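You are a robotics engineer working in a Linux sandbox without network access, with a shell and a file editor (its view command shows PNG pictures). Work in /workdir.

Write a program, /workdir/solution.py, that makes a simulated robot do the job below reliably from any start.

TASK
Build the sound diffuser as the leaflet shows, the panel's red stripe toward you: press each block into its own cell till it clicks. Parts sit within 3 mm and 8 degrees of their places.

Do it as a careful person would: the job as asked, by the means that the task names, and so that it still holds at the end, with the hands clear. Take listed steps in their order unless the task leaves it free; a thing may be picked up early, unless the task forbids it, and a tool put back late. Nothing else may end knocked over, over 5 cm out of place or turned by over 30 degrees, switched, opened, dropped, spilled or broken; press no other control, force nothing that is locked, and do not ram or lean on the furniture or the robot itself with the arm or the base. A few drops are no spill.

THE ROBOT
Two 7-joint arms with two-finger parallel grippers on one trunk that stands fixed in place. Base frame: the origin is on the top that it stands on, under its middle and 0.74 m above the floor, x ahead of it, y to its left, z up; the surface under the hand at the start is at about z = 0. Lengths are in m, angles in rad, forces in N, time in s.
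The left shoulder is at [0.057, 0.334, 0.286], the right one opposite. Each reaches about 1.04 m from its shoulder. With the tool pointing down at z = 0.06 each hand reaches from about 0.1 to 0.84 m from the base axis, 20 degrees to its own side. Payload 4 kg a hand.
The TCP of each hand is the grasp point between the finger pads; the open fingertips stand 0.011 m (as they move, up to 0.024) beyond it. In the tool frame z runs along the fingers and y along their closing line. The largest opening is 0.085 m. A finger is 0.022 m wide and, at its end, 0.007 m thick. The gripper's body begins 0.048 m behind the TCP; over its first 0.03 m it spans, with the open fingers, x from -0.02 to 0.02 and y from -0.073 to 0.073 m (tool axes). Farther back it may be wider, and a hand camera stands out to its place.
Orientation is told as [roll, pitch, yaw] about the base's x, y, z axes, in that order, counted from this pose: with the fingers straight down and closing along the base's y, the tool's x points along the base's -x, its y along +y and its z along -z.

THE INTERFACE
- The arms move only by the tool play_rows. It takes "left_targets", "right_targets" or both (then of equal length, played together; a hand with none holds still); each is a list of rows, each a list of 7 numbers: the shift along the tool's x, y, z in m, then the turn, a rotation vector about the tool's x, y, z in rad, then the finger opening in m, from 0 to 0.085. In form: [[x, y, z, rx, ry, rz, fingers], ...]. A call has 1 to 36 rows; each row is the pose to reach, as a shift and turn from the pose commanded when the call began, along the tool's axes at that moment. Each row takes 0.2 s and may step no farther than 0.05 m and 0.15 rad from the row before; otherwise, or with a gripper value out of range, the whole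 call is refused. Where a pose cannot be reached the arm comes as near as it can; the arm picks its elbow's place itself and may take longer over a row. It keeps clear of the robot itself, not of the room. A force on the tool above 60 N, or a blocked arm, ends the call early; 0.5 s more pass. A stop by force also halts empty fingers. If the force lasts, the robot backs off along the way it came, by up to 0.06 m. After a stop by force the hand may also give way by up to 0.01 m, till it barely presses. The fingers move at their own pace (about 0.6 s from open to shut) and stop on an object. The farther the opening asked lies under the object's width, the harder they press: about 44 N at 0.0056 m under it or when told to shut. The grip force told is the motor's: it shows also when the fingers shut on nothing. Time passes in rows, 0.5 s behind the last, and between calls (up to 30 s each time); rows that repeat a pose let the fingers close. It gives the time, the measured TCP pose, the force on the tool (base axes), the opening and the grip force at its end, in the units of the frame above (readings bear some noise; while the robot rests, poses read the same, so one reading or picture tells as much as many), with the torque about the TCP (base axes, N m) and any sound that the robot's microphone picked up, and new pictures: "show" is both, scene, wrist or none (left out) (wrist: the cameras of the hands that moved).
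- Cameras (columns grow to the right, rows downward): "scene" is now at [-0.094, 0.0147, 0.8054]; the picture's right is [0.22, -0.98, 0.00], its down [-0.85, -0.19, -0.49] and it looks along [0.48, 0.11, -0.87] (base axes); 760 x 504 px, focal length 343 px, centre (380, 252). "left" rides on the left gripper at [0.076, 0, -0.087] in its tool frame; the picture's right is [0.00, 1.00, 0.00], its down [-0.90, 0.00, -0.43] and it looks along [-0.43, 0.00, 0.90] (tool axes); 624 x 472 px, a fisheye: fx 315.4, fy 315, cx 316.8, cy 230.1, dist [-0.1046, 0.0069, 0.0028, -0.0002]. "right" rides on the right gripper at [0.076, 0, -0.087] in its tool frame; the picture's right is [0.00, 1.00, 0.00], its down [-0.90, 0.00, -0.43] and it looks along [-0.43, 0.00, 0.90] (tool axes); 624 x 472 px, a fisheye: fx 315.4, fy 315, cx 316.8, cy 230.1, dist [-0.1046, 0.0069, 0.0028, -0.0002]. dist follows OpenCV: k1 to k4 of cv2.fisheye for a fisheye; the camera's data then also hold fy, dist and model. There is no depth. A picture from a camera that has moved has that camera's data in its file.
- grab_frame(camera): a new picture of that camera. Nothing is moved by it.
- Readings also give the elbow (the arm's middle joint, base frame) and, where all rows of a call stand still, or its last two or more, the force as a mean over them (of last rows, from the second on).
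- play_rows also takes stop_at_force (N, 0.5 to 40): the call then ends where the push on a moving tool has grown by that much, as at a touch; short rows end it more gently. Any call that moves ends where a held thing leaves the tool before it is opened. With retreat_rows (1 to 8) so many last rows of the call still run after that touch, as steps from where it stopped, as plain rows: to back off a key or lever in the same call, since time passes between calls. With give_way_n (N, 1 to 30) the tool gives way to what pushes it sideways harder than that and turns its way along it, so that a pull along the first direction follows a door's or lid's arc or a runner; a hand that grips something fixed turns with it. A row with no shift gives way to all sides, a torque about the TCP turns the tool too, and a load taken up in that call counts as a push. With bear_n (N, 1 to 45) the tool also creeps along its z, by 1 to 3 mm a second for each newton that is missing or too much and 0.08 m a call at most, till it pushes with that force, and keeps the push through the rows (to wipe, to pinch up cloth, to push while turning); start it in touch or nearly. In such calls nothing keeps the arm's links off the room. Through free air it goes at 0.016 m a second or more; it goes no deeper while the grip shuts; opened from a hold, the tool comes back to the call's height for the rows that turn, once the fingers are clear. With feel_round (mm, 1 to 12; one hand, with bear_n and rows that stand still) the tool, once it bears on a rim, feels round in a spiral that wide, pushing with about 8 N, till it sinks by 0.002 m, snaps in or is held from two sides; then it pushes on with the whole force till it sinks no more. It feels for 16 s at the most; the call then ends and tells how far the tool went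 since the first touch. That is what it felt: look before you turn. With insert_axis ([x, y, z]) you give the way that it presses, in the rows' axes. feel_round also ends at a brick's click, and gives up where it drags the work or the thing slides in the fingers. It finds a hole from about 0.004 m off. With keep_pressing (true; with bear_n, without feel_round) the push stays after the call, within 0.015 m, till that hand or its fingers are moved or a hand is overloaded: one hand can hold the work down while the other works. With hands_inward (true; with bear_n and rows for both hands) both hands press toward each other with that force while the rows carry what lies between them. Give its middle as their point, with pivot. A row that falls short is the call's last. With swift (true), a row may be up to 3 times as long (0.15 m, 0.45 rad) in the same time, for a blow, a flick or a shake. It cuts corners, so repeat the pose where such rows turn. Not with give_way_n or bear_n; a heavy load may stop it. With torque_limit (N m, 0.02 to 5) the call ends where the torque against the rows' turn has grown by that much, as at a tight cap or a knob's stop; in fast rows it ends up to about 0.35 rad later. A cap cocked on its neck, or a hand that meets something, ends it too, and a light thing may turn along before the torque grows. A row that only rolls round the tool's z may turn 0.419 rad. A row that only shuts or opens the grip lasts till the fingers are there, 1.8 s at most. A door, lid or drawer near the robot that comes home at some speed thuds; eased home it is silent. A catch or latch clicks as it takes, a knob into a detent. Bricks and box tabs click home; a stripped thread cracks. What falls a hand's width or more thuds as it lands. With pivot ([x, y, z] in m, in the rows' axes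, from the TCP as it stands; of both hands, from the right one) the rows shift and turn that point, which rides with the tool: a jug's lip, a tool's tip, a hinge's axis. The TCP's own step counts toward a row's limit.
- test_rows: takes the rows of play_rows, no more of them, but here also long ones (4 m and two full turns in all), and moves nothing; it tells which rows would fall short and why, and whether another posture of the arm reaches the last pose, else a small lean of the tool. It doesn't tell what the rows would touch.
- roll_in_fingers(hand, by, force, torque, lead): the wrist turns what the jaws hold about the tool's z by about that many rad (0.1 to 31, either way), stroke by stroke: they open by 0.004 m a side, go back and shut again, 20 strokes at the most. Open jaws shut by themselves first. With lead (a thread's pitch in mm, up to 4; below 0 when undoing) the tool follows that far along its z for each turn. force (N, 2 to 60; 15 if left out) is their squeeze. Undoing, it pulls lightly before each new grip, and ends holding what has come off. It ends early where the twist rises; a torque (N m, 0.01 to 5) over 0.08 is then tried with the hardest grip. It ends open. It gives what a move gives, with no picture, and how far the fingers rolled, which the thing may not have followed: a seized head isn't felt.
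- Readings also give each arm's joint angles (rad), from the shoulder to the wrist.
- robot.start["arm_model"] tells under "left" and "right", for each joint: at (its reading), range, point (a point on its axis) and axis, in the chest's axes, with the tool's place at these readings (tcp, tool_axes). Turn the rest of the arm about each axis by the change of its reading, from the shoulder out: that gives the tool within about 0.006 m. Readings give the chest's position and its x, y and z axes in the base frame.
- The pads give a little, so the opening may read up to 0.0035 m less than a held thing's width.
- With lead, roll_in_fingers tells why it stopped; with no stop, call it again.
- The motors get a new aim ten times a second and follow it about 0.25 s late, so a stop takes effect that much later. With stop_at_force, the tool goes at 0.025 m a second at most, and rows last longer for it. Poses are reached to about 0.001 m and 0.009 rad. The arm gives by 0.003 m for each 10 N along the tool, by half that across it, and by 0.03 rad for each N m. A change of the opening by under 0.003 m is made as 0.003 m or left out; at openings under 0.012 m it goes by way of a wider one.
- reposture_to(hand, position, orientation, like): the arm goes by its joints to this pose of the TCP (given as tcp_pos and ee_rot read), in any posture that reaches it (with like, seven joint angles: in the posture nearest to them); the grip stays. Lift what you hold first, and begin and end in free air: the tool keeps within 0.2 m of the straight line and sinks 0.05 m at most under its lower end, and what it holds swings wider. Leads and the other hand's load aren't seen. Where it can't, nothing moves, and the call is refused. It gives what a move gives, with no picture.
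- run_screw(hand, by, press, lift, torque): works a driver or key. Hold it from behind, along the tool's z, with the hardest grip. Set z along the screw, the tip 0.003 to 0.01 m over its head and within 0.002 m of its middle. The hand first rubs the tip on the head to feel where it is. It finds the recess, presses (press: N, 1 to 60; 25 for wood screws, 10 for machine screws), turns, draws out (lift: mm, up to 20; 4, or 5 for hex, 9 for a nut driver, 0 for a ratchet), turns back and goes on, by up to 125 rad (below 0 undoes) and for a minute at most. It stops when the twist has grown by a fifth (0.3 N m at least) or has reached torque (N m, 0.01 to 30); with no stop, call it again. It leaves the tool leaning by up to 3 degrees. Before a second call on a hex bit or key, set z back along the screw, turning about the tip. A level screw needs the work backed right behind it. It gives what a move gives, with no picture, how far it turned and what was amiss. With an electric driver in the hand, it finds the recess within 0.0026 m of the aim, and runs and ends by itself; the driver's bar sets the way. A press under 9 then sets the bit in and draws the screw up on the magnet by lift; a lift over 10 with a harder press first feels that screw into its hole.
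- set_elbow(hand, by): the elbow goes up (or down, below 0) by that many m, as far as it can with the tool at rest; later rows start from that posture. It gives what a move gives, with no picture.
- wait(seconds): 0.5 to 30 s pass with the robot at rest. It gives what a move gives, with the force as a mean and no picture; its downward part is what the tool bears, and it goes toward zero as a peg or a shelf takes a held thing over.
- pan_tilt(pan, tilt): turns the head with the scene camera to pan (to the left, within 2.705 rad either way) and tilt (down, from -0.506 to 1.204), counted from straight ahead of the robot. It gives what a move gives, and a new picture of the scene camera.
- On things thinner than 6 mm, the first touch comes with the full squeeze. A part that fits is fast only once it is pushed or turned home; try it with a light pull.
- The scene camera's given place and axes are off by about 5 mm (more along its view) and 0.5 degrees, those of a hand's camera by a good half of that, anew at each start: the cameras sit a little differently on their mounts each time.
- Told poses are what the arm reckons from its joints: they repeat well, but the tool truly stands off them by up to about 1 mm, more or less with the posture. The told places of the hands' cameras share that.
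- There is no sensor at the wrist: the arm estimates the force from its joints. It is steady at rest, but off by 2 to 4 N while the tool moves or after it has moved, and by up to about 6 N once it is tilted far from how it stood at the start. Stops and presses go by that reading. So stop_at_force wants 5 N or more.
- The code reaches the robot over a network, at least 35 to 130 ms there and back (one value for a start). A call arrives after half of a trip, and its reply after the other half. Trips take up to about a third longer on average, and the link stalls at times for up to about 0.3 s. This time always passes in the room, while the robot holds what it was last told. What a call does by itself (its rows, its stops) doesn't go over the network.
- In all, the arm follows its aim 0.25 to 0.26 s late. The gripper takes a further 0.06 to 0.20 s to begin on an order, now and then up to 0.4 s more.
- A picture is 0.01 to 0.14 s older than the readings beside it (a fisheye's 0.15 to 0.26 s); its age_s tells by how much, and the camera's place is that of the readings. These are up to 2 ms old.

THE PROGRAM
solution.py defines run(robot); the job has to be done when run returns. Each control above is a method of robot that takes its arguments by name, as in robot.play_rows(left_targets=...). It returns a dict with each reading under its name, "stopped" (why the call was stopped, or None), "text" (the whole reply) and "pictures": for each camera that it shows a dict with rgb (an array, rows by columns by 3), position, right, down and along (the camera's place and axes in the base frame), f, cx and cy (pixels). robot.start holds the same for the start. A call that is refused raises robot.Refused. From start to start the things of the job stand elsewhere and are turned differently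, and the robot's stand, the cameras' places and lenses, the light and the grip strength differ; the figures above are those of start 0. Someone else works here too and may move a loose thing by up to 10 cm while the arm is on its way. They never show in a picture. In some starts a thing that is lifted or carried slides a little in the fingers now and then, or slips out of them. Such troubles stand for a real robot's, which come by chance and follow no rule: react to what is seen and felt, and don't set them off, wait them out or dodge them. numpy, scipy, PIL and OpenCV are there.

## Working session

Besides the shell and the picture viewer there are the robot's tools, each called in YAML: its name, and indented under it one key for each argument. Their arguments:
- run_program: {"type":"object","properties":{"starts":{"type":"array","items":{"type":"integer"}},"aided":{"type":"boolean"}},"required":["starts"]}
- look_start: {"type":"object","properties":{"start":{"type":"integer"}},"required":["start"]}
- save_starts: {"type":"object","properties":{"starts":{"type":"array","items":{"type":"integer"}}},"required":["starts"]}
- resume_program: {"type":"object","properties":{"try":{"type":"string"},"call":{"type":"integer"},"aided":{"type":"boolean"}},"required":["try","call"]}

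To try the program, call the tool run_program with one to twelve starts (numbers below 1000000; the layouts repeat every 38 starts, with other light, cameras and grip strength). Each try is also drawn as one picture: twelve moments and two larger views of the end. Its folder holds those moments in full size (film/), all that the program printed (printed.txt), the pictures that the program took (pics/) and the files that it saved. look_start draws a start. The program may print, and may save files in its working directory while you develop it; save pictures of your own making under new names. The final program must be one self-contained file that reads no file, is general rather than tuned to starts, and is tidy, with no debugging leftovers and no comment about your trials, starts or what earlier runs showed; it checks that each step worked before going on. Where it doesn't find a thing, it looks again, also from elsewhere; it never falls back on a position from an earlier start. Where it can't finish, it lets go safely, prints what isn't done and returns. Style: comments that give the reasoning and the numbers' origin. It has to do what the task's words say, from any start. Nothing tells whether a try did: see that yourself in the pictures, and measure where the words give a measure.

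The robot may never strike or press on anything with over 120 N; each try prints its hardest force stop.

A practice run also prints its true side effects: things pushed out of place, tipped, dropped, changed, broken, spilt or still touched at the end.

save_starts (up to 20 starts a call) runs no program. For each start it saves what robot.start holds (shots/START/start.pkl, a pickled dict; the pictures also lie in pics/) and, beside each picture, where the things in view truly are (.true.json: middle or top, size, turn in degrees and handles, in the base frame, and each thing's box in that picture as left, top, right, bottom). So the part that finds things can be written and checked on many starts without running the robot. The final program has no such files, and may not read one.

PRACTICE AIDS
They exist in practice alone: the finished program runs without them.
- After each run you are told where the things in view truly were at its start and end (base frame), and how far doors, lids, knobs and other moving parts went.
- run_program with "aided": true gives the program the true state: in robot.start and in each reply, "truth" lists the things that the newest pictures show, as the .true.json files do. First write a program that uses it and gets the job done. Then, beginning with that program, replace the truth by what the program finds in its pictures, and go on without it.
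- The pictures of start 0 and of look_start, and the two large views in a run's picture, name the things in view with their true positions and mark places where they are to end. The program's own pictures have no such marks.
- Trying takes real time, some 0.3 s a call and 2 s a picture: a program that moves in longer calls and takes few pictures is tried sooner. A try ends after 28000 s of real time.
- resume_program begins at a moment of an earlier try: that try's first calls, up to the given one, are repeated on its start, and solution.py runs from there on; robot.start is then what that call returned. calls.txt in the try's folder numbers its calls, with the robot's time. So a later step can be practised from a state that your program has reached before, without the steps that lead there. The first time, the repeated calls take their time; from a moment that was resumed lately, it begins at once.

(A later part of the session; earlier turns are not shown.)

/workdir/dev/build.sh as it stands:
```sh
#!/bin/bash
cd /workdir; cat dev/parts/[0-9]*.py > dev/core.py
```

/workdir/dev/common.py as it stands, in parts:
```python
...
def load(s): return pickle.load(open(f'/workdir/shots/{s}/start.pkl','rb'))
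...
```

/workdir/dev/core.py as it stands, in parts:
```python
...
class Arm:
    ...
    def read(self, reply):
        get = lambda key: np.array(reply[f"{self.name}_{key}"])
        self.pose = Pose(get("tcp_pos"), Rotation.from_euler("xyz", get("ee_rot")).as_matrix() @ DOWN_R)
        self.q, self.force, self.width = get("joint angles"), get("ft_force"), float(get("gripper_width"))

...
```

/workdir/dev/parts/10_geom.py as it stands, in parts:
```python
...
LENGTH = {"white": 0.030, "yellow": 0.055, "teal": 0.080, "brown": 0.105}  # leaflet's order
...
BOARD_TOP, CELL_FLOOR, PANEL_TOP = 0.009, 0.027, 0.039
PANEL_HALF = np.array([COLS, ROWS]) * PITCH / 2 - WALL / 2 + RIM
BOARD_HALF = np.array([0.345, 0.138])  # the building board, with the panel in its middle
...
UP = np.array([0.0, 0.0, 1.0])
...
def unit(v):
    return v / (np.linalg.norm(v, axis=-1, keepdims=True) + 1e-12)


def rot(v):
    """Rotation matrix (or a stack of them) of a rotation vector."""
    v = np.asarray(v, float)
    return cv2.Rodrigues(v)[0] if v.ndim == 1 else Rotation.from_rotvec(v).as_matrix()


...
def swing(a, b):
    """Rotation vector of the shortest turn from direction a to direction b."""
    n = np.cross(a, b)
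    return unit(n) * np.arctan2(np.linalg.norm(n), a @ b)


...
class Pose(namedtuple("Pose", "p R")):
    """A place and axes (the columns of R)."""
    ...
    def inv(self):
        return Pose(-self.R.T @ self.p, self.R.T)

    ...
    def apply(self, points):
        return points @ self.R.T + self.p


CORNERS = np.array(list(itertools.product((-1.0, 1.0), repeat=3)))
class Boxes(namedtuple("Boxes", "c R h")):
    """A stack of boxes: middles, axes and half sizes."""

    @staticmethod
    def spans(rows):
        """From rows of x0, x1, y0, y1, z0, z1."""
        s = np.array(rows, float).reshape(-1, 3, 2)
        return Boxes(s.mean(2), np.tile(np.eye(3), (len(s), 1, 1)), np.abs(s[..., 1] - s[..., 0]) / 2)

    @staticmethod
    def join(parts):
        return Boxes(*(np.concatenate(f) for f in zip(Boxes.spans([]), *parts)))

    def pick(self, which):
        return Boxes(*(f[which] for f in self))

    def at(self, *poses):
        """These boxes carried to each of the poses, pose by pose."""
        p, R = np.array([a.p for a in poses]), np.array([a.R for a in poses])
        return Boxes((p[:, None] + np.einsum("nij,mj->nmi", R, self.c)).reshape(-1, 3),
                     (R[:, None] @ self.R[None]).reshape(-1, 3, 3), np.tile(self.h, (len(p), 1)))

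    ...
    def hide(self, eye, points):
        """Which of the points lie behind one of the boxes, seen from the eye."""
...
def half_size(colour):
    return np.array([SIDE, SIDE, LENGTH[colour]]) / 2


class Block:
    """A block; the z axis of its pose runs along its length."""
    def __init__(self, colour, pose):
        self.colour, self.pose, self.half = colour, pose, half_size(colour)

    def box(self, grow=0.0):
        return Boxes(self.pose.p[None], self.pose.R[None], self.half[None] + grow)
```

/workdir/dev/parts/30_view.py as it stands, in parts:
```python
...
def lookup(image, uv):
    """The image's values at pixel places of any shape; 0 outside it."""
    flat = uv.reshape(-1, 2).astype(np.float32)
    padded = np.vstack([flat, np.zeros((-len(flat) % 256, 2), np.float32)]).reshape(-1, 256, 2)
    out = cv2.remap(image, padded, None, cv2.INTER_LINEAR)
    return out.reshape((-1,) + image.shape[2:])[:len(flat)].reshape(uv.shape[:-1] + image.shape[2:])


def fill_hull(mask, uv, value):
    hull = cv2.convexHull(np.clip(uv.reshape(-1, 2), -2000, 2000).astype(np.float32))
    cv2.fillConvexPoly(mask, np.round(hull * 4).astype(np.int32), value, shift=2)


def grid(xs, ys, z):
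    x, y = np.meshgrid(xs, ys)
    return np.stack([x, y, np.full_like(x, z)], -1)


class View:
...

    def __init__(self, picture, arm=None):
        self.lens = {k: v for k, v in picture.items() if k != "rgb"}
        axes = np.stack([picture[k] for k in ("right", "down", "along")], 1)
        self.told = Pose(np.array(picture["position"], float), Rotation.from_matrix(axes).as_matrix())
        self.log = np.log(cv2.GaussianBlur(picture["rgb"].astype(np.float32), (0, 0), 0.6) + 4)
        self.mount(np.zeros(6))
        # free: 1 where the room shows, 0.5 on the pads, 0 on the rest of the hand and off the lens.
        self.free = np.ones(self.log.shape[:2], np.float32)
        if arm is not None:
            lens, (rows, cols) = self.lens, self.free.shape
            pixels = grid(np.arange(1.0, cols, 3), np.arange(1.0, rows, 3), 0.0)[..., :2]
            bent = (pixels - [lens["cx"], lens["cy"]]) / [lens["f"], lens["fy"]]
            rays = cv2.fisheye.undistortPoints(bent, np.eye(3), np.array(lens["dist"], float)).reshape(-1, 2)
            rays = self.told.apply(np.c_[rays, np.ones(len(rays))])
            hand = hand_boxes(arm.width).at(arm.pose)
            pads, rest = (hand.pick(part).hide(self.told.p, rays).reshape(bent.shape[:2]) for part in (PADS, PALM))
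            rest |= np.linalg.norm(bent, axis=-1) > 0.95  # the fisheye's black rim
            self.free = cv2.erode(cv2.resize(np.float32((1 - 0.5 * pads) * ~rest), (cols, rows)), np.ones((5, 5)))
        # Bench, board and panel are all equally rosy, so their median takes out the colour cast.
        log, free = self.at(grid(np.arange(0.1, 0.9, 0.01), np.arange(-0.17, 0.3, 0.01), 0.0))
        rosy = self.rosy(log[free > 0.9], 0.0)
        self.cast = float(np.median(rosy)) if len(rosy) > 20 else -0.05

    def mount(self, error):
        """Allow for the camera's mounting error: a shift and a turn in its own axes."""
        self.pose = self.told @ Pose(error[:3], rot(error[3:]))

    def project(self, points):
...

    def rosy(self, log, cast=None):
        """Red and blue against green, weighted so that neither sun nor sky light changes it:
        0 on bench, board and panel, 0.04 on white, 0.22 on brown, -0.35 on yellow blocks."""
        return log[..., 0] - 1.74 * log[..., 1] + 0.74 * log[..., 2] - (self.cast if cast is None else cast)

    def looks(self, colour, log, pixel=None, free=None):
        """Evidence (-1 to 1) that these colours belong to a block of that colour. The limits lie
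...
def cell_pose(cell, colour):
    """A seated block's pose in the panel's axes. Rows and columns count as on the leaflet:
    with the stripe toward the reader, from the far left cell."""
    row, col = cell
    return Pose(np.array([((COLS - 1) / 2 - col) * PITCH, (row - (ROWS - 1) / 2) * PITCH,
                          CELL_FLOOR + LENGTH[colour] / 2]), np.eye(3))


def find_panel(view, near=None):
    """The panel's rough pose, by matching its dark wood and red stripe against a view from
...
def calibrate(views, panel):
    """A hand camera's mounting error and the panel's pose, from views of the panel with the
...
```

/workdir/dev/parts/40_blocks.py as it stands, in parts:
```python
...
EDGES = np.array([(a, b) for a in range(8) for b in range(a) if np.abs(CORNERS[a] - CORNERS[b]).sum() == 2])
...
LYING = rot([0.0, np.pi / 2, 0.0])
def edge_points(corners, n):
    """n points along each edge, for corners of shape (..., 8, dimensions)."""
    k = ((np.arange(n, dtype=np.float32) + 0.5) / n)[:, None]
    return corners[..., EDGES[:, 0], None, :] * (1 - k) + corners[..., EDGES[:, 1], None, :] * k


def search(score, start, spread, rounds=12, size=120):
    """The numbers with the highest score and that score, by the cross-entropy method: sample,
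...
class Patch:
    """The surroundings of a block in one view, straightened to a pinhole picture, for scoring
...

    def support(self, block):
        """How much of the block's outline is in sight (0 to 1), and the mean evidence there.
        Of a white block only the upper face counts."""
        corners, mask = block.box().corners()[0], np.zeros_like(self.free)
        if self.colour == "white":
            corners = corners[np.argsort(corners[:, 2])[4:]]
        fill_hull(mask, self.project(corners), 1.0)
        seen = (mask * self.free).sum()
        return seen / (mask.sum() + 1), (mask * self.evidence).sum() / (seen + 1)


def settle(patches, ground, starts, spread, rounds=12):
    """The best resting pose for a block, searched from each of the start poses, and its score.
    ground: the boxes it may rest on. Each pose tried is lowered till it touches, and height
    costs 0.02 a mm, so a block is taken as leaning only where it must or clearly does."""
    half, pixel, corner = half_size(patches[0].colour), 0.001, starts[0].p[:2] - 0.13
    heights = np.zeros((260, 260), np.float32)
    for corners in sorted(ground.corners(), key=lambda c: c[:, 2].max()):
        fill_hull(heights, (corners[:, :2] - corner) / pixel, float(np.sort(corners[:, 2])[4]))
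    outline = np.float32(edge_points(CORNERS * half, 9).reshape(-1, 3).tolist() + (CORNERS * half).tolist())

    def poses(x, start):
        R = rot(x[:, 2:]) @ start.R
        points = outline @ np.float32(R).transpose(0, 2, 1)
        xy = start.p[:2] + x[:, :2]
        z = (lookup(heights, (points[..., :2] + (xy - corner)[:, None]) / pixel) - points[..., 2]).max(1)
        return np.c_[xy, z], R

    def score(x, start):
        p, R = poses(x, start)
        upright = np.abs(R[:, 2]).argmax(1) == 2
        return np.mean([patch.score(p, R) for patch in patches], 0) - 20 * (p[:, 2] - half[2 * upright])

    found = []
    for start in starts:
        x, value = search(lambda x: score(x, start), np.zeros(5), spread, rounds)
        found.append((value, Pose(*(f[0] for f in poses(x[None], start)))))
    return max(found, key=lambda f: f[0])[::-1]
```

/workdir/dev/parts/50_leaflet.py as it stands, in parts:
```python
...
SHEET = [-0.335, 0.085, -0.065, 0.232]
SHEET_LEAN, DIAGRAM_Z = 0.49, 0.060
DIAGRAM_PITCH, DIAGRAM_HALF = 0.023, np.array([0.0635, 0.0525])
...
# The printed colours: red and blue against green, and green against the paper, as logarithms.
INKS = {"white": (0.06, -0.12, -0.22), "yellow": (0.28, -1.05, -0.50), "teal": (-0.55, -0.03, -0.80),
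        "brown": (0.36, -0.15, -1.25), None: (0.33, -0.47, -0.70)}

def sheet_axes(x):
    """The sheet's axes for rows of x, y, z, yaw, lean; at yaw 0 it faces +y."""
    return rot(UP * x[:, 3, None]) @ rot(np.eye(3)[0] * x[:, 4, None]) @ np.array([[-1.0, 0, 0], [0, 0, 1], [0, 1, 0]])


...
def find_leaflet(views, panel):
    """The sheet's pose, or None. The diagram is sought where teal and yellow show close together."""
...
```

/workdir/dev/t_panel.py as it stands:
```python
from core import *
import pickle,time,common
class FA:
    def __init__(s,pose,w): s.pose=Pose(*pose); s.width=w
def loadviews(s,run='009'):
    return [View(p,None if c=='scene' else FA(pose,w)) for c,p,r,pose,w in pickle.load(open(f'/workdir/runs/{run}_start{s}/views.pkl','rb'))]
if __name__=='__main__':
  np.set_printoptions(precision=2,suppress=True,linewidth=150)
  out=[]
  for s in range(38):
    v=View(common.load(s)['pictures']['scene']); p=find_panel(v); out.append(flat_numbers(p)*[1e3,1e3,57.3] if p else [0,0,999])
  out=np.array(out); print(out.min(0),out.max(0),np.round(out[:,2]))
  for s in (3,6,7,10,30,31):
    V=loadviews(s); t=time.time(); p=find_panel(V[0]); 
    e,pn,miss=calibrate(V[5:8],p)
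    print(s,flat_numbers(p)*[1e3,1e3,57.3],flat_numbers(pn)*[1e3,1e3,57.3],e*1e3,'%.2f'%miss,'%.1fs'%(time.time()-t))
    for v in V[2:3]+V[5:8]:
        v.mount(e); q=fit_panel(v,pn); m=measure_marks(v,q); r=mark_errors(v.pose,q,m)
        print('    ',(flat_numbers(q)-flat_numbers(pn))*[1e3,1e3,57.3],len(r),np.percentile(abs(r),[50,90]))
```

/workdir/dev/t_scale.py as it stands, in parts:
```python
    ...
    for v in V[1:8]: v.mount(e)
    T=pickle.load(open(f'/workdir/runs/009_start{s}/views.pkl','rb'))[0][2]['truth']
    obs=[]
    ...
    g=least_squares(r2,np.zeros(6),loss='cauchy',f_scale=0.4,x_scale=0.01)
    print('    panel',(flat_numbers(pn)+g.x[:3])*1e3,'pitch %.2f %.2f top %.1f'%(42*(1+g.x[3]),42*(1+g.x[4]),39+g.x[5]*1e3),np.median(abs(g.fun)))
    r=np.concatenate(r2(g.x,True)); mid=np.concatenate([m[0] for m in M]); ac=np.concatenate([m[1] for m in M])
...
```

```bash
cd /workdir/dev; python3 - <<'E'
p='parts/50_leaflet.py'; s=open(p).read()
a=s.index('INKS = {'); b=s.index('\n\n\ndef sheet_axes')
s=s[:a]+'''INKS = {"white": (0.06, -0.11, -0.18), "yellow": (0.26, -0.81, -0.43), "teal": (-0.49, -0.04, -0.70),
        "brown": (0.30, -0.18, -1.15), None: (0.26, -0.42, -0.65)}'''+s[b:]
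s=s.replace("SHEET_LEAN, DIAGRAM_Z = 0.49, 0.060","SHEET_LEAN, DIAGRAM_Z = 0.48, 0.060")
open(p,'w').write(s)
p='parts/40_blocks.py'; s=open(p).read()
a=s.index('    def support(self'); b=s.index('def settle(')
s=s[:a]+'''    def support(self, block):
        """How much of the block is in sight (0 to 1), and by how much its colour stands out there
        against a 6 mm band round it (up to 2). Of a white block only the upper face counts."""
        corners = block.box().corners()[0]
        inside, band = np.zeros_like(self.free), np.zeros_like(self.free)
        fill_hull(inside, self.project(corners[np.argsort(corners[:, 2])[4 * (self.colour == "white"):]]), 1.0)
        fill_hull(band, self.project(block.box(0.006).corners()), 1.0)
        fill_hull(band, self.project(block.box(0.001).corners()), 0.0)
        mean = lambda mask: (mask * self.evidence).sum() / ((mask * self.free).sum() + 1)
        return (inside * self.free).sum() / (inside.sum() + 1), mean(inside) - mean(band)


'''+s[b:]
a=s.index('def settle(')
s=s[:a]+'''def settle(patches, ground, starts, spread, rounds=12):
    """The best resting pose for a block, searched from each of the start poses, and its score.
    ground: the boxes it may rest on. Each pose tried is lowered till it touches, and height
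    costs 0.02 a mm, so a block is taken as leaning only where it must or clearly does."""
    half, pixel, corner = half_size(patches[0].colour), 0.001, starts[0].p[:2] - 0.13
    heights = np.zeros((260, 260), np.float32)
    for corners in sorted(ground.corners(), key=lambda c: c[:, 2].max()):
        fill_hull(heights, (corners[:, :2] - corner) / pixel, float(np.sort(corners[:, 2])[4]))
    outline = np.float32(np.vstack([*edge_points(CORNERS, 9), CORNERS]) * half)

    def poses(x, start):
        R = rot(x[:, 2:]) @ start.R
        points = outline @ np.float32(R).transpose(0, 2, 1)
        xy = start.p[:2] + x[:, :2]
        z = (lookup(heights, (points[..., :2] + (xy - corner)[:, None]) / pixel) - points[..., 2]).max(1)
        return np.c_[xy, z], R

    def score(x, start):
        p, R = poses(x, start)
        level = half[np.abs(start.R[2]).argmax()]
        return np.mean([patch.score(p, R) for patch in patches], 0) - 20 * (p[:, 2] - level)

    found = []
    for start in starts:
        x, value = search(lambda x: score(x, start), np.zeros(5), spread, rounds)
        found.append((Pose(*(f[0] for f in poses(x[None], start))), value))
    return max(found, key=lambda f: f[1])


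def levelled(pose):
    """The pose turned so that its most upright axis is vertical."""
    axis = pose.R[:, np.abs(pose.R[2]).argmax()]
    return Pose(pose.p, rot(swing(axis * np.sign(axis[2]), UP)) @ pose.R)


def fit_resting(patches, ground, guess, reach):
    """A resting block's pose near a guess that is good to reach (m): standing or lying at any
    yaw first, then finely. Most blocks lie level, so leaning has to fit clearly better."""
    rough = [guess] + [Pose(guess.p, rot(UP * yaw) @ R)
                       for R, yaws in ((np.eye(3), (0.0, 0.8)), (LYING, (0.0, 1.05, 2.1))) for yaw in yaws]
    pose, _ = settle(patches, ground, rough, [reach, reach, 0.05, 0.05, 0.4], 8)
    level = settle(patches, ground, [levelled(pose), levelled(guess)], [0.002, 0.002, 1e-5, 1e-5, 0.06], 8)
    leaning = settle(patches, ground, [pose, guess], [0.003, 0.003, 0.12, 0.12, 0.06], 14)
    return leaning if leaning[1] > level[1] + 0.15 else level


'''
open(p,'w').write(s)
p='parts/10_geom.py'; s=open(p).read()
s=s.replace('''        self.colour, self.pose, self.half = colour, pose, half_size(colour)
''','''        self.colour, self.pose, self.half = colour, pose, half_size(colour)
        self.seen_from = np.inf  # from how far off its pose was measured
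        self.bad_grasps = []     # tool poses that were tried on it in vain
''')
s=s.replace('''    def pick(self, which):''','''    @staticmethod
    def bars(a, b, radius):
        """Square bars from the points a to the points b."""
        z = unit(b - a)
        x = unit(np.cross(z, [0.6, 0.8, 0.01]))
        h = np.c_[np.full((len(z), 2), radius), np.linalg.norm(b - a, axis=1) / 2 + radius / 2]
        return Boxes((a + b) / 2, np.stack([x, np.cross(z, x), z], -1), h)

    def pick(self, which):''')
open(p,'w').write(s)
E
cat > parts/60_bench.py <<'E'
# ---------------------------------------------------------------- what is on the bench
# The robot's own stand, and the bench's back board, as the hand cameras show them.
STAND = Boxes.spans([[-0.055, 0.055, -0.055, 0.055, 0.0, 0.045],    # the mast's foot
                     [-0.075, 0.080, -0.032, 0.032, 0.045, 0.115],  # its plate
                     [-0.075, 0.020, -0.028, 0.028, 0.115, 0.400],  # its pole, which leans back
                     [-0.130, -0.015, -0.040, 0.040, 0.400, 0.850],
                     [0.005, 0.110, 0.282, 0.386, 0.0, 0.250],      # the arms' feet
                     [0.005, 0.110, -0.386, -0.282, 0.0, 0.250],
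                     [-0.400, 1.100, -0.460, -0.385, 0.0, 0.140]])
BENCH_X, BENCH_Y = (-0.08, 0.98), (-0.37, 0.41)  # where a block can be
# By how much a block's colour stands out at the least (Patch.support); white does so the least.
CONTRAST = {"white": 0.55, "yellow": 0.9, "teal": 0.9, "brown": 0.9}


class Bench:
    """The panel, the leaflet and the blocks, as last seen."""

    def __init__(self, panel):
        self.panel, self.sheet = panel, None
        self.loose, self.seated = [], {}  # Blocks; the colour in each finished cell

    def ground(self, panel_top=PANEL_TOP):
        """The board and the panel on it."""
        (bx, by), (px, py) = BOARD_HALF, PANEL_HALF
        return Boxes.spans([[-bx, bx, -by, by, 0, BOARD_TOP], [-px, px, -py, py, 0, panel_top]]).at(self.panel)

    def fixtures(self):
        """The robot's stand, and the leaflet with the stand behind it."""
        return Boxes.join([STAND] + [Boxes.spans([SHEET + [-0.06, 0.002]]).at(s) for s in [self.sheet] if s])

    def blocks(self):
        return self.loose + [Block(colour, self.panel @ cell_pose(cell, colour)) for cell, colour in self.seated.items()]

    def obstacles(self, without=None):
        """All that the hand has to keep off: also the bench's top and the cleats round the panel."""
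        px, py = PANEL_HALF + 0.014
        low = Boxes.spans([[-1, 1, -1, 1, -0.1, 0], [-px, px, -0.065, 0.065, 0, 0.02], [-0.065, 0.065, -py, py, 0, 0.02]])
        return Boxes.join([low.at(self.panel), self.ground(), self.fixtures()]
                          + [b.box() for b in self.blocks() if b is not without])

    def over_panel(self, point, margin=0.0):
        return bool((np.abs(self.panel.inv().apply(point)[:2]) < PANEL_HALF + margin).all())

    def patch(self, view, block):
        """The block's surroundings, without other blocks that are nearer or of its colour."""
        far = lambda b: np.linalg.norm(b.pose.p - view.pose.p)
        others = [b.box(0.001) for b in self.blocks()
                  if b is not block and (b.colour == block.colour or far(b) < far(block))]
        return Patch(view, block.colour, block.pose.p, Boxes.join([self.fixtures(), view.arms] + others))

    def measure(self, views, block, reach):
        """Fit the block's pose in the two nearest views that show it. Tells whether it is there."""
        views = [v for v in views if v.shows(block.box()) > 0.6]
        views = sorted(views, key=lambda v: np.linalg.norm(block.pose.p - v.pose.p))[:2]
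        if not views:
            return False
        patches = [self.patch(view, block) for view in views]
        others = [b.box(-0.003) for b in self.blocks() if b is not block]
        # On the panel a block may rest on the walls or stand in a cell.
        tops = [PANEL_TOP, CELL_FLOOR + 0.001] if self.over_panel(block.pose.p) else [PANEL_TOP]
        fits = [fit_resting(patches, Boxes.join([self.ground(top)] + others), block.pose, reach) for top in tops]
        block.pose, score = max(zip(fits, tops), key=lambda f: f[0][1] + 20 * f[1])[0]
        seen, contrast = max(patch.support(block) for patch in patches)
        block.seen_from = np.linalg.norm(block.pose.p - views[0].pose.p) / max(seen, 0.1)
        return seen > 0.5 and contrast > CONTRAST[block.colour] and score + 20 * tops[0] * (len(tops) > 1) > 0.6 * seen

    def update(self, views):
        """Forget the blocks that these views show to be gone, measure anew those that they show
        well, and add those that are new."""
        for block in list(self.loose):
            view = min(views, key=lambda v: np.linalg.norm(block.pose.p - v.pose.p) / (v.shows(block.box()) + 0.01))
            distance = np.linalg.norm(block.pose.p - view.pose.p)
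            if distance > 0.42 or view.shows(block.box()) < 0.7:
                continue
            seen, contrast = self.patch(view, block).support(block)
            doubtful = contrast < CONTRAST[block.colour]
            if seen > 0.7 and (doubtful or distance / seen < max(0.26, block.seen_from)):
                if not self.measure(views, block, 0.004):
                    self.loose.remove(block)
        found = [block for view in views for block in self.discover(view, views)]
        for block in found:  # once more, now that its neighbours are known
            if not self.measure(views, block, 0.004):
                self.loose.remove(block)

    def discover(self, view, views):
        """Add the blocks that explain patches of colour not yet accounted for; gives the new ones."""
        pixel, new = 0.002, []
        xs, ys = (np.arange(max(low, c - 0.36), min(high + 0.05, c + 0.36), pixel)
                  for (low, high), c in zip((BENCH_X, BENCH_Y), view.pose.p))
        if not len(xs) or not len(ys):
            return new
        places = grid(xs, ys, 0.0)
        log, free = view.at(places)
        for colour in reversed(LENGTH):  # the tall ones hide the most, so they come first
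            blob = (view.looks(colour, log, pixel, free) > 0.05) & (free > 0.9)
            blob = cv2.morphologyEx(np.uint8(blob), cv2.MORPH_CLOSE, np.ones((3, 3))) > 0
            known = [self.fixtures(), view.arms] + [b.box(0.004) for b in self.blocks()]
            for _ in range(8):
                blob[blob] = ~Boxes.join(known).hide(view.pose.p, places[blob])
                depth = cv2.distanceTransform(np.pad(np.uint8(blob), 1), cv2.DIST_L2, 3)[1:-1, 1:-1]
                if depth.max() * pixel < 0.011:  # thinner than a block seen past another
                    break
                apart = np.linalg.norm(places - places[np.unravel_index(depth.argmax(), depth.shape)], axis=2)
                middle = places[(depth > depth.max() / 2) & (apart < LENGTH[colour] / 2)].mean(0)
                height = 0.045 if self.over_panel(middle) else 0.03
                block = Block(colour, Pose(middle + (view.pose.p - middle) * height / view.pose.p[2], np.eye(3)))
                there = self.measure(views, block, 0.012)
                blob &= apart > 0.02
                known = [block.box(0.004)] * there
                if there and BENCH_X[0] < block.pose.p[0] < BENCH_X[1] and BENCH_Y[0] < block.pose.p[1] < BENCH_Y[1]:
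                    self.loose.append(block)
                    new.append(block)
        return new


E
python3 - <<'E'
p='/workdir/dev/parts/30_view.py'; s=open(p).read()
s=s.replace('''    def __init__(self, picture, arm=None):
''','''    def __init__(self, picture, arm=None, arms=Boxes.spans([])):
        """arm: the one that carries the camera. arms: boxes round the rest of both arms."""
        self.arms = arms
''')
s=s.replace('''    def rosy(self, log''','''    def shows(self, box):
        """What part of the box is in the picture and not behind the hand."""
        return float(np.mean(lookup(self.free, self.project(box.corners() * 0.9 + box.c * 0.1)) > 0.9))

    def rosy(self, log''')
open(p,'w').write(s)
E
./build.sh; cat > t_survey.py <<'E'
from t_panel import *
import sys
np.set_printoptions(precision=1,suppress=True,linewidth=150)
def draw(view,blocks,k=1):
    im=np.clip(np.exp(view.log)-4,0,255).astype(np.uint8)[...,::-1].copy(); im=cv2.resize(im,None,fx=k,fy=k,interpolation=cv2.INTER_CUBIC)
    for b in blocks:
        c=b.box().corners()[0]
        for e in EDGES:
            P=c[e[0]]+(c[e[1]]-c[e[0]])*np.linspace(0,1,5)[:,None]
            if ((P-view.pose.p)@view.pose.R[:,2]).min()<0.02: continue
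            cv2.polylines(im,[np.round(((view.project(P)+.5)*k-.5)*16).astype(np.int32)],False,(255,0,255),1,cv2.LINE_AA,4)
    return im
if __name__=='__main__':
  for s in map(int,sys.argv[1:]):
    V=loadviews(s); p=find_panel(V[0]); e,pn,miss=calibrate(V[5:8],p)
    for v in V[1:8]: v.mount(e)
    T=[t for t in pickle.load(open(f'/workdir/runs/009_start{s}/views.pkl','rb'))[0][2]['truth'] if 'block' in t['name']]
    B=Bench(pn); B.sheet=find_leaflet(V[1:5],pn); t0=time.time(); B.update(V[1:5]); print(s,len(B.loose),'%.1fs'%(time.time()-t0))
    errs=[]
    for b in B.loose:
        t=min([t for t in T if b.colour in t['name']],key=lambda t:np.linalg.norm(b.pose.p-t['centre'])); err=np.linalg.norm(b.pose.p-t['centre'])*1e3; errs.append(err)
        sup=max(B.patch(v,b).support(b) for v in V[1:5])
        if err>3 or b.colour=='white' or sup[1]<1.3: print('  ',b.colour,b.pose.p*1e3,'err %.1f'%err,'up' if abs(b.pose.R[2,2])>.7 else 'ly',t['tilt'],'%.2f %.2f'%sup)
    print('   median',np.median(errs),'missing',[(t['name'][:3],t['centre']) for t in T if min(np.linalg.norm(b.pose.p-t['centre']) for b in B.loose)>0.015])
E
python3 t_survey.py 3 6 7 10 30 31
```

```text
Traceback (most recent call last):
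  File "/workdir/dev/t_survey.py", line 18, in <module>
    B=Bench(pn); B.sheet=find_leaflet(V[1:5],pn); t0=time.time(); B.update(V[1:5]); print(s,len(B.loose),'%.1fs'%(time.time()-t0))
                                                                  ~~~~~~~~^^^^^^^^
  File "/workdir/dev/core.py", line 813, in update
    found = [block for view in views for block in self.discover(view, views)]
                                                  ~~~~~~~~~~~~~^^^^^^^^^^^^^
  File "/workdir/dev/core.py", line 842, in discover
    known = [block.box(0.004)] * there
            ~~~~~~~~~~~~~~~~~~~^~~~~~~
TypeError: can't multiply sequence by non-int of type 'numpy.bool'
```

```bash
cd /workdir/dev; python3 - <<'E'
p='parts/60_bench.py'; s=open(p).read()
a=s.index('            known = [self.fixtures(), view.arms]'); b=s.index('        return new\n\n\n',a)
s=s[:a]+'''            known = Boxes.join([self.fixtures(), view.arms] + [b.box(0.004) for b in self.blocks()])
            blob[blob] = ~known.hide(view.pose.p, places[blob])
            for _ in range(8):
                depth = cv2.distanceTransform(np.pad(np.uint8(blob), 1), cv2.DIST_L2, 3)[1:-1, 1:-1]
                if depth.max() * pixel < 0.011:  # thinner than a block seen past another
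                    break
                apart = np.linalg.norm(places - places[np.unravel_index(depth.argmax(), depth.shape)], axis=2)
                middle = places[(depth > depth.max() / 2) & (apart < LENGTH[colour] / 2)].mean(0)
                height = 0.06 if self.over_panel(middle) else 0.03
                block = Block(colour, Pose(middle + (view.pose.p - middle) * height / view.pose.p[2], np.eye(3)))
                blob &= apart > 0.02
                if self.measure(views, block, 0.012):
                    blob[blob] = ~block.box(0.004).hide(view.pose.p, places[blob])
                    self.loose.append(block)
                    new.append(block)
'''+s[b:]
a=s.index('        # On the panel a block may rest'); b=s.index('    def update(')
s=s[:a]+'''        # On the panel a block may rest on the walls or stand in a cell.
        tops = [PANEL_TOP, CELL_FLOOR + 0.001] if self.over_panel(block.pose.p) else [PANEL_TOP]
        fits = [fit_resting(patches, Boxes.join([self.ground(top)] + others), block.pose, reach) for top in tops]
        scores = [np.mean([patch.score(pose.p[None], pose.R[None]) for patch in patches]) for pose in fits]
        block.pose = fits[int(np.argmax(scores))]
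        seen, contrast = max(patch.support(block) for patch in patches)
        block.seen_from = np.linalg.norm(block.pose.p - views[0].pose.p) / max(seen, 0.1)
        on_bench = BENCH_X[0] < block.pose.p[0] < BENCH_X[1] and BENCH_Y[0] < block.pose.p[1] < BENCH_Y[1]
        return on_bench and seen > 0.5 and contrast > CONTRAST[block.colour] and max(scores) > 0.6 * seen

'''+s[b:]
open(p,'w').write(s)
p='parts/40_blocks.py'; s=open(p).read()
s=s.replace("return leaning if leaning[1] > level[1] + 0.15 else level","return leaning[0] if leaning[1] > level[1] + 0.15 else level[0]")
open(p,'w').write(s)
E
./build.sh; python3 t_survey.py 3 6 7 10 30 31
```

```text
3 17 10.1s
   white [156.8   7.2  24. ] err 2.3 up 0 1.00 1.89
   white [156.   61.1  24. ] err 2.4 up 0 1.00 1.90
   white [261.1 188.8  15. ] err 1.8 up 0 1.00 1.69
   white [575.9   3.8  24. ] err 2.0 up 0 1.00 1.95
   brown [753.4 -71.9  28. ] err 97.9 ly 0 1.00 1.80
   white [593.8 281.4  15. ] err 2.5 up 0 1.00 1.36
   median 2.1301450410537384 missing []
6 18 10.0s
   teal [ -39.9 -113.1   19. ] err 321.7 ly 90 0.58 1.62
   white [242.2 -18.2  24. ] err 2.2 up 0 1.00 1.95
   white [97.1 39.6 24. ] err 2.2 up 0 0.98 1.91
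   white [283.6 271.4  15. ] err 1.6 up 0 1.00 1.17
   teal [ 485.  -198.7   19. ] err 3.1 ly 90 0.98 1.94
   white [680.  109.6  24. ] err 2.6 up 0 1.00 1.78
   brown [ 738.3 -100.4   61.5] err 86.7 up 90 0.68 1.95
   white [780.8 -34.5  22.1] err 2.8 up 23 1.00 1.71
   median 2.264032097728391 missing []
7 17 10.2s
   brown [ 114.4 -172.4   19. ] err 6.3 ly 90 1.00 1.55
   teal [ -43.  -113.2   19. ] err 196.7 ly 90 0.57 1.56
   white [171.7 108.   24. ] err 0.3 up 0 1.00 1.70
   white [319.5 174.9  15. ] err 1.1 up 0 1.00 1.40
   white [240. 152.  15.] err 7.1 up 18 1.00 1.22
   white [644.1 145.5  20.3] err 1.3 up 18 1.00 1.65
   brown [782.3 -89.4  25.4] err 129.2 ly 90 1.00 1.84
   white [712.3  32.8  24. ] err 0.8 up 0 1.00 1.93
   median 1.0582951562885277 missing [('bro', [0.105, -0.1, 0.062])]
10 18 7.5s
   teal [ -40.8 -111.4   19. ] err 196.6 ly 90 0.57 1.56
   white [133.   71.8  24. ] err 1.1 up 0 1.00 1.35
   white [159.4 251.2  15. ] err 2.5 up 0 1.00 1.62
   white [368.9 150.3  20.3] err 1.2 up 12 1.00 1.17
   white [506.7 236.   15. ] err 1.7 up 0 1.00 1.33
   brown [ 736.3 -100.1   61.5] err 70.3 up 0 0.83 1.83
   white [683.5  26.2  24. ] err 1.5 up 0 1.00 1.55
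   median 1.5752968931395157 missing []
30 15 8.4s
   teal [ -41.2 -110.5   19. ] err 198.7 ly 90 0.50 1.72
   white [606.3 123.9  24. ] err 1.3 up 0 1.00 1.58
   brown [761.8 -84.5  28. ] err 174.6 ly 90 1.00 1.79
   white [685.9  91.9  24. ] err 2.1 up 0 1.00 0.79
   median 1.662481276372289 missing [('whi', [0.13, 0.052, 0.024]), ('whi', [0.191, 0.143, 0.021]), ('whi', [0.231, 0.064, 0.024])]
31 16 7.4s
   brown [ 112.5 -154.    27.2] err 3.2 ly 83 1.00 1.78
   teal [ 255.1 -118.8   28. ] err 3.1 ly 90 1.00 1.83
   white [105.   14.3  24. ] err 1.6 up 0 1.00 1.74
   white [ 56.4 209.7  15. ] err 0.8 up 0 1.00 1.23
   white [298.5 126.6  24. ] err 0.8 up 0 1.00 1.28
   brown [780.  -62.5  26. ] err 106.1 ly 90 1.00 1.79
   white [716.3  13.1  24. ] err 1.3 up 0 1.00 1.56
   median 1.2215221872676967 missing [('whi', [0.695, 0.252, 0.015])]
```

```bash
cd /workdir/dev; cat > t_s2.py <<'E'
from t_survey import *
out=[];ev=[]
for s,i in ((30,1),(31,3),(7,1)):
    V=loadviews(s); p=find_panel(V[0]); e,pn,miss=calibrate(V[5:8],p)
    for v in V[1:8]: v.mount(e)
    B=Bench(pn); B.sheet=find_leaflet(V[1:5],pn); B.update(V[1:5]); v=V[i]
    out.append(draw(v,B.loose))
    l=v.looks('white',v.log,0.001,v.free); r=cv2.GaussianBlur(v.rosy(v.log),(0,0),1.5)
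    ev.append(np.hstack([np.dstack([np.uint8((l+1)*127)]*3)[:236*2:2,::2],np.dstack([np.uint8(np.clip(r*1500+100,0,255))]*3)[::2,::2]]))
cv2.imwrite('v.jpg',np.vstack([np.hstack(out),np.hstack(ev)]),[1,92])
E
python3 t_s2.py
```

```text
(no output)
```

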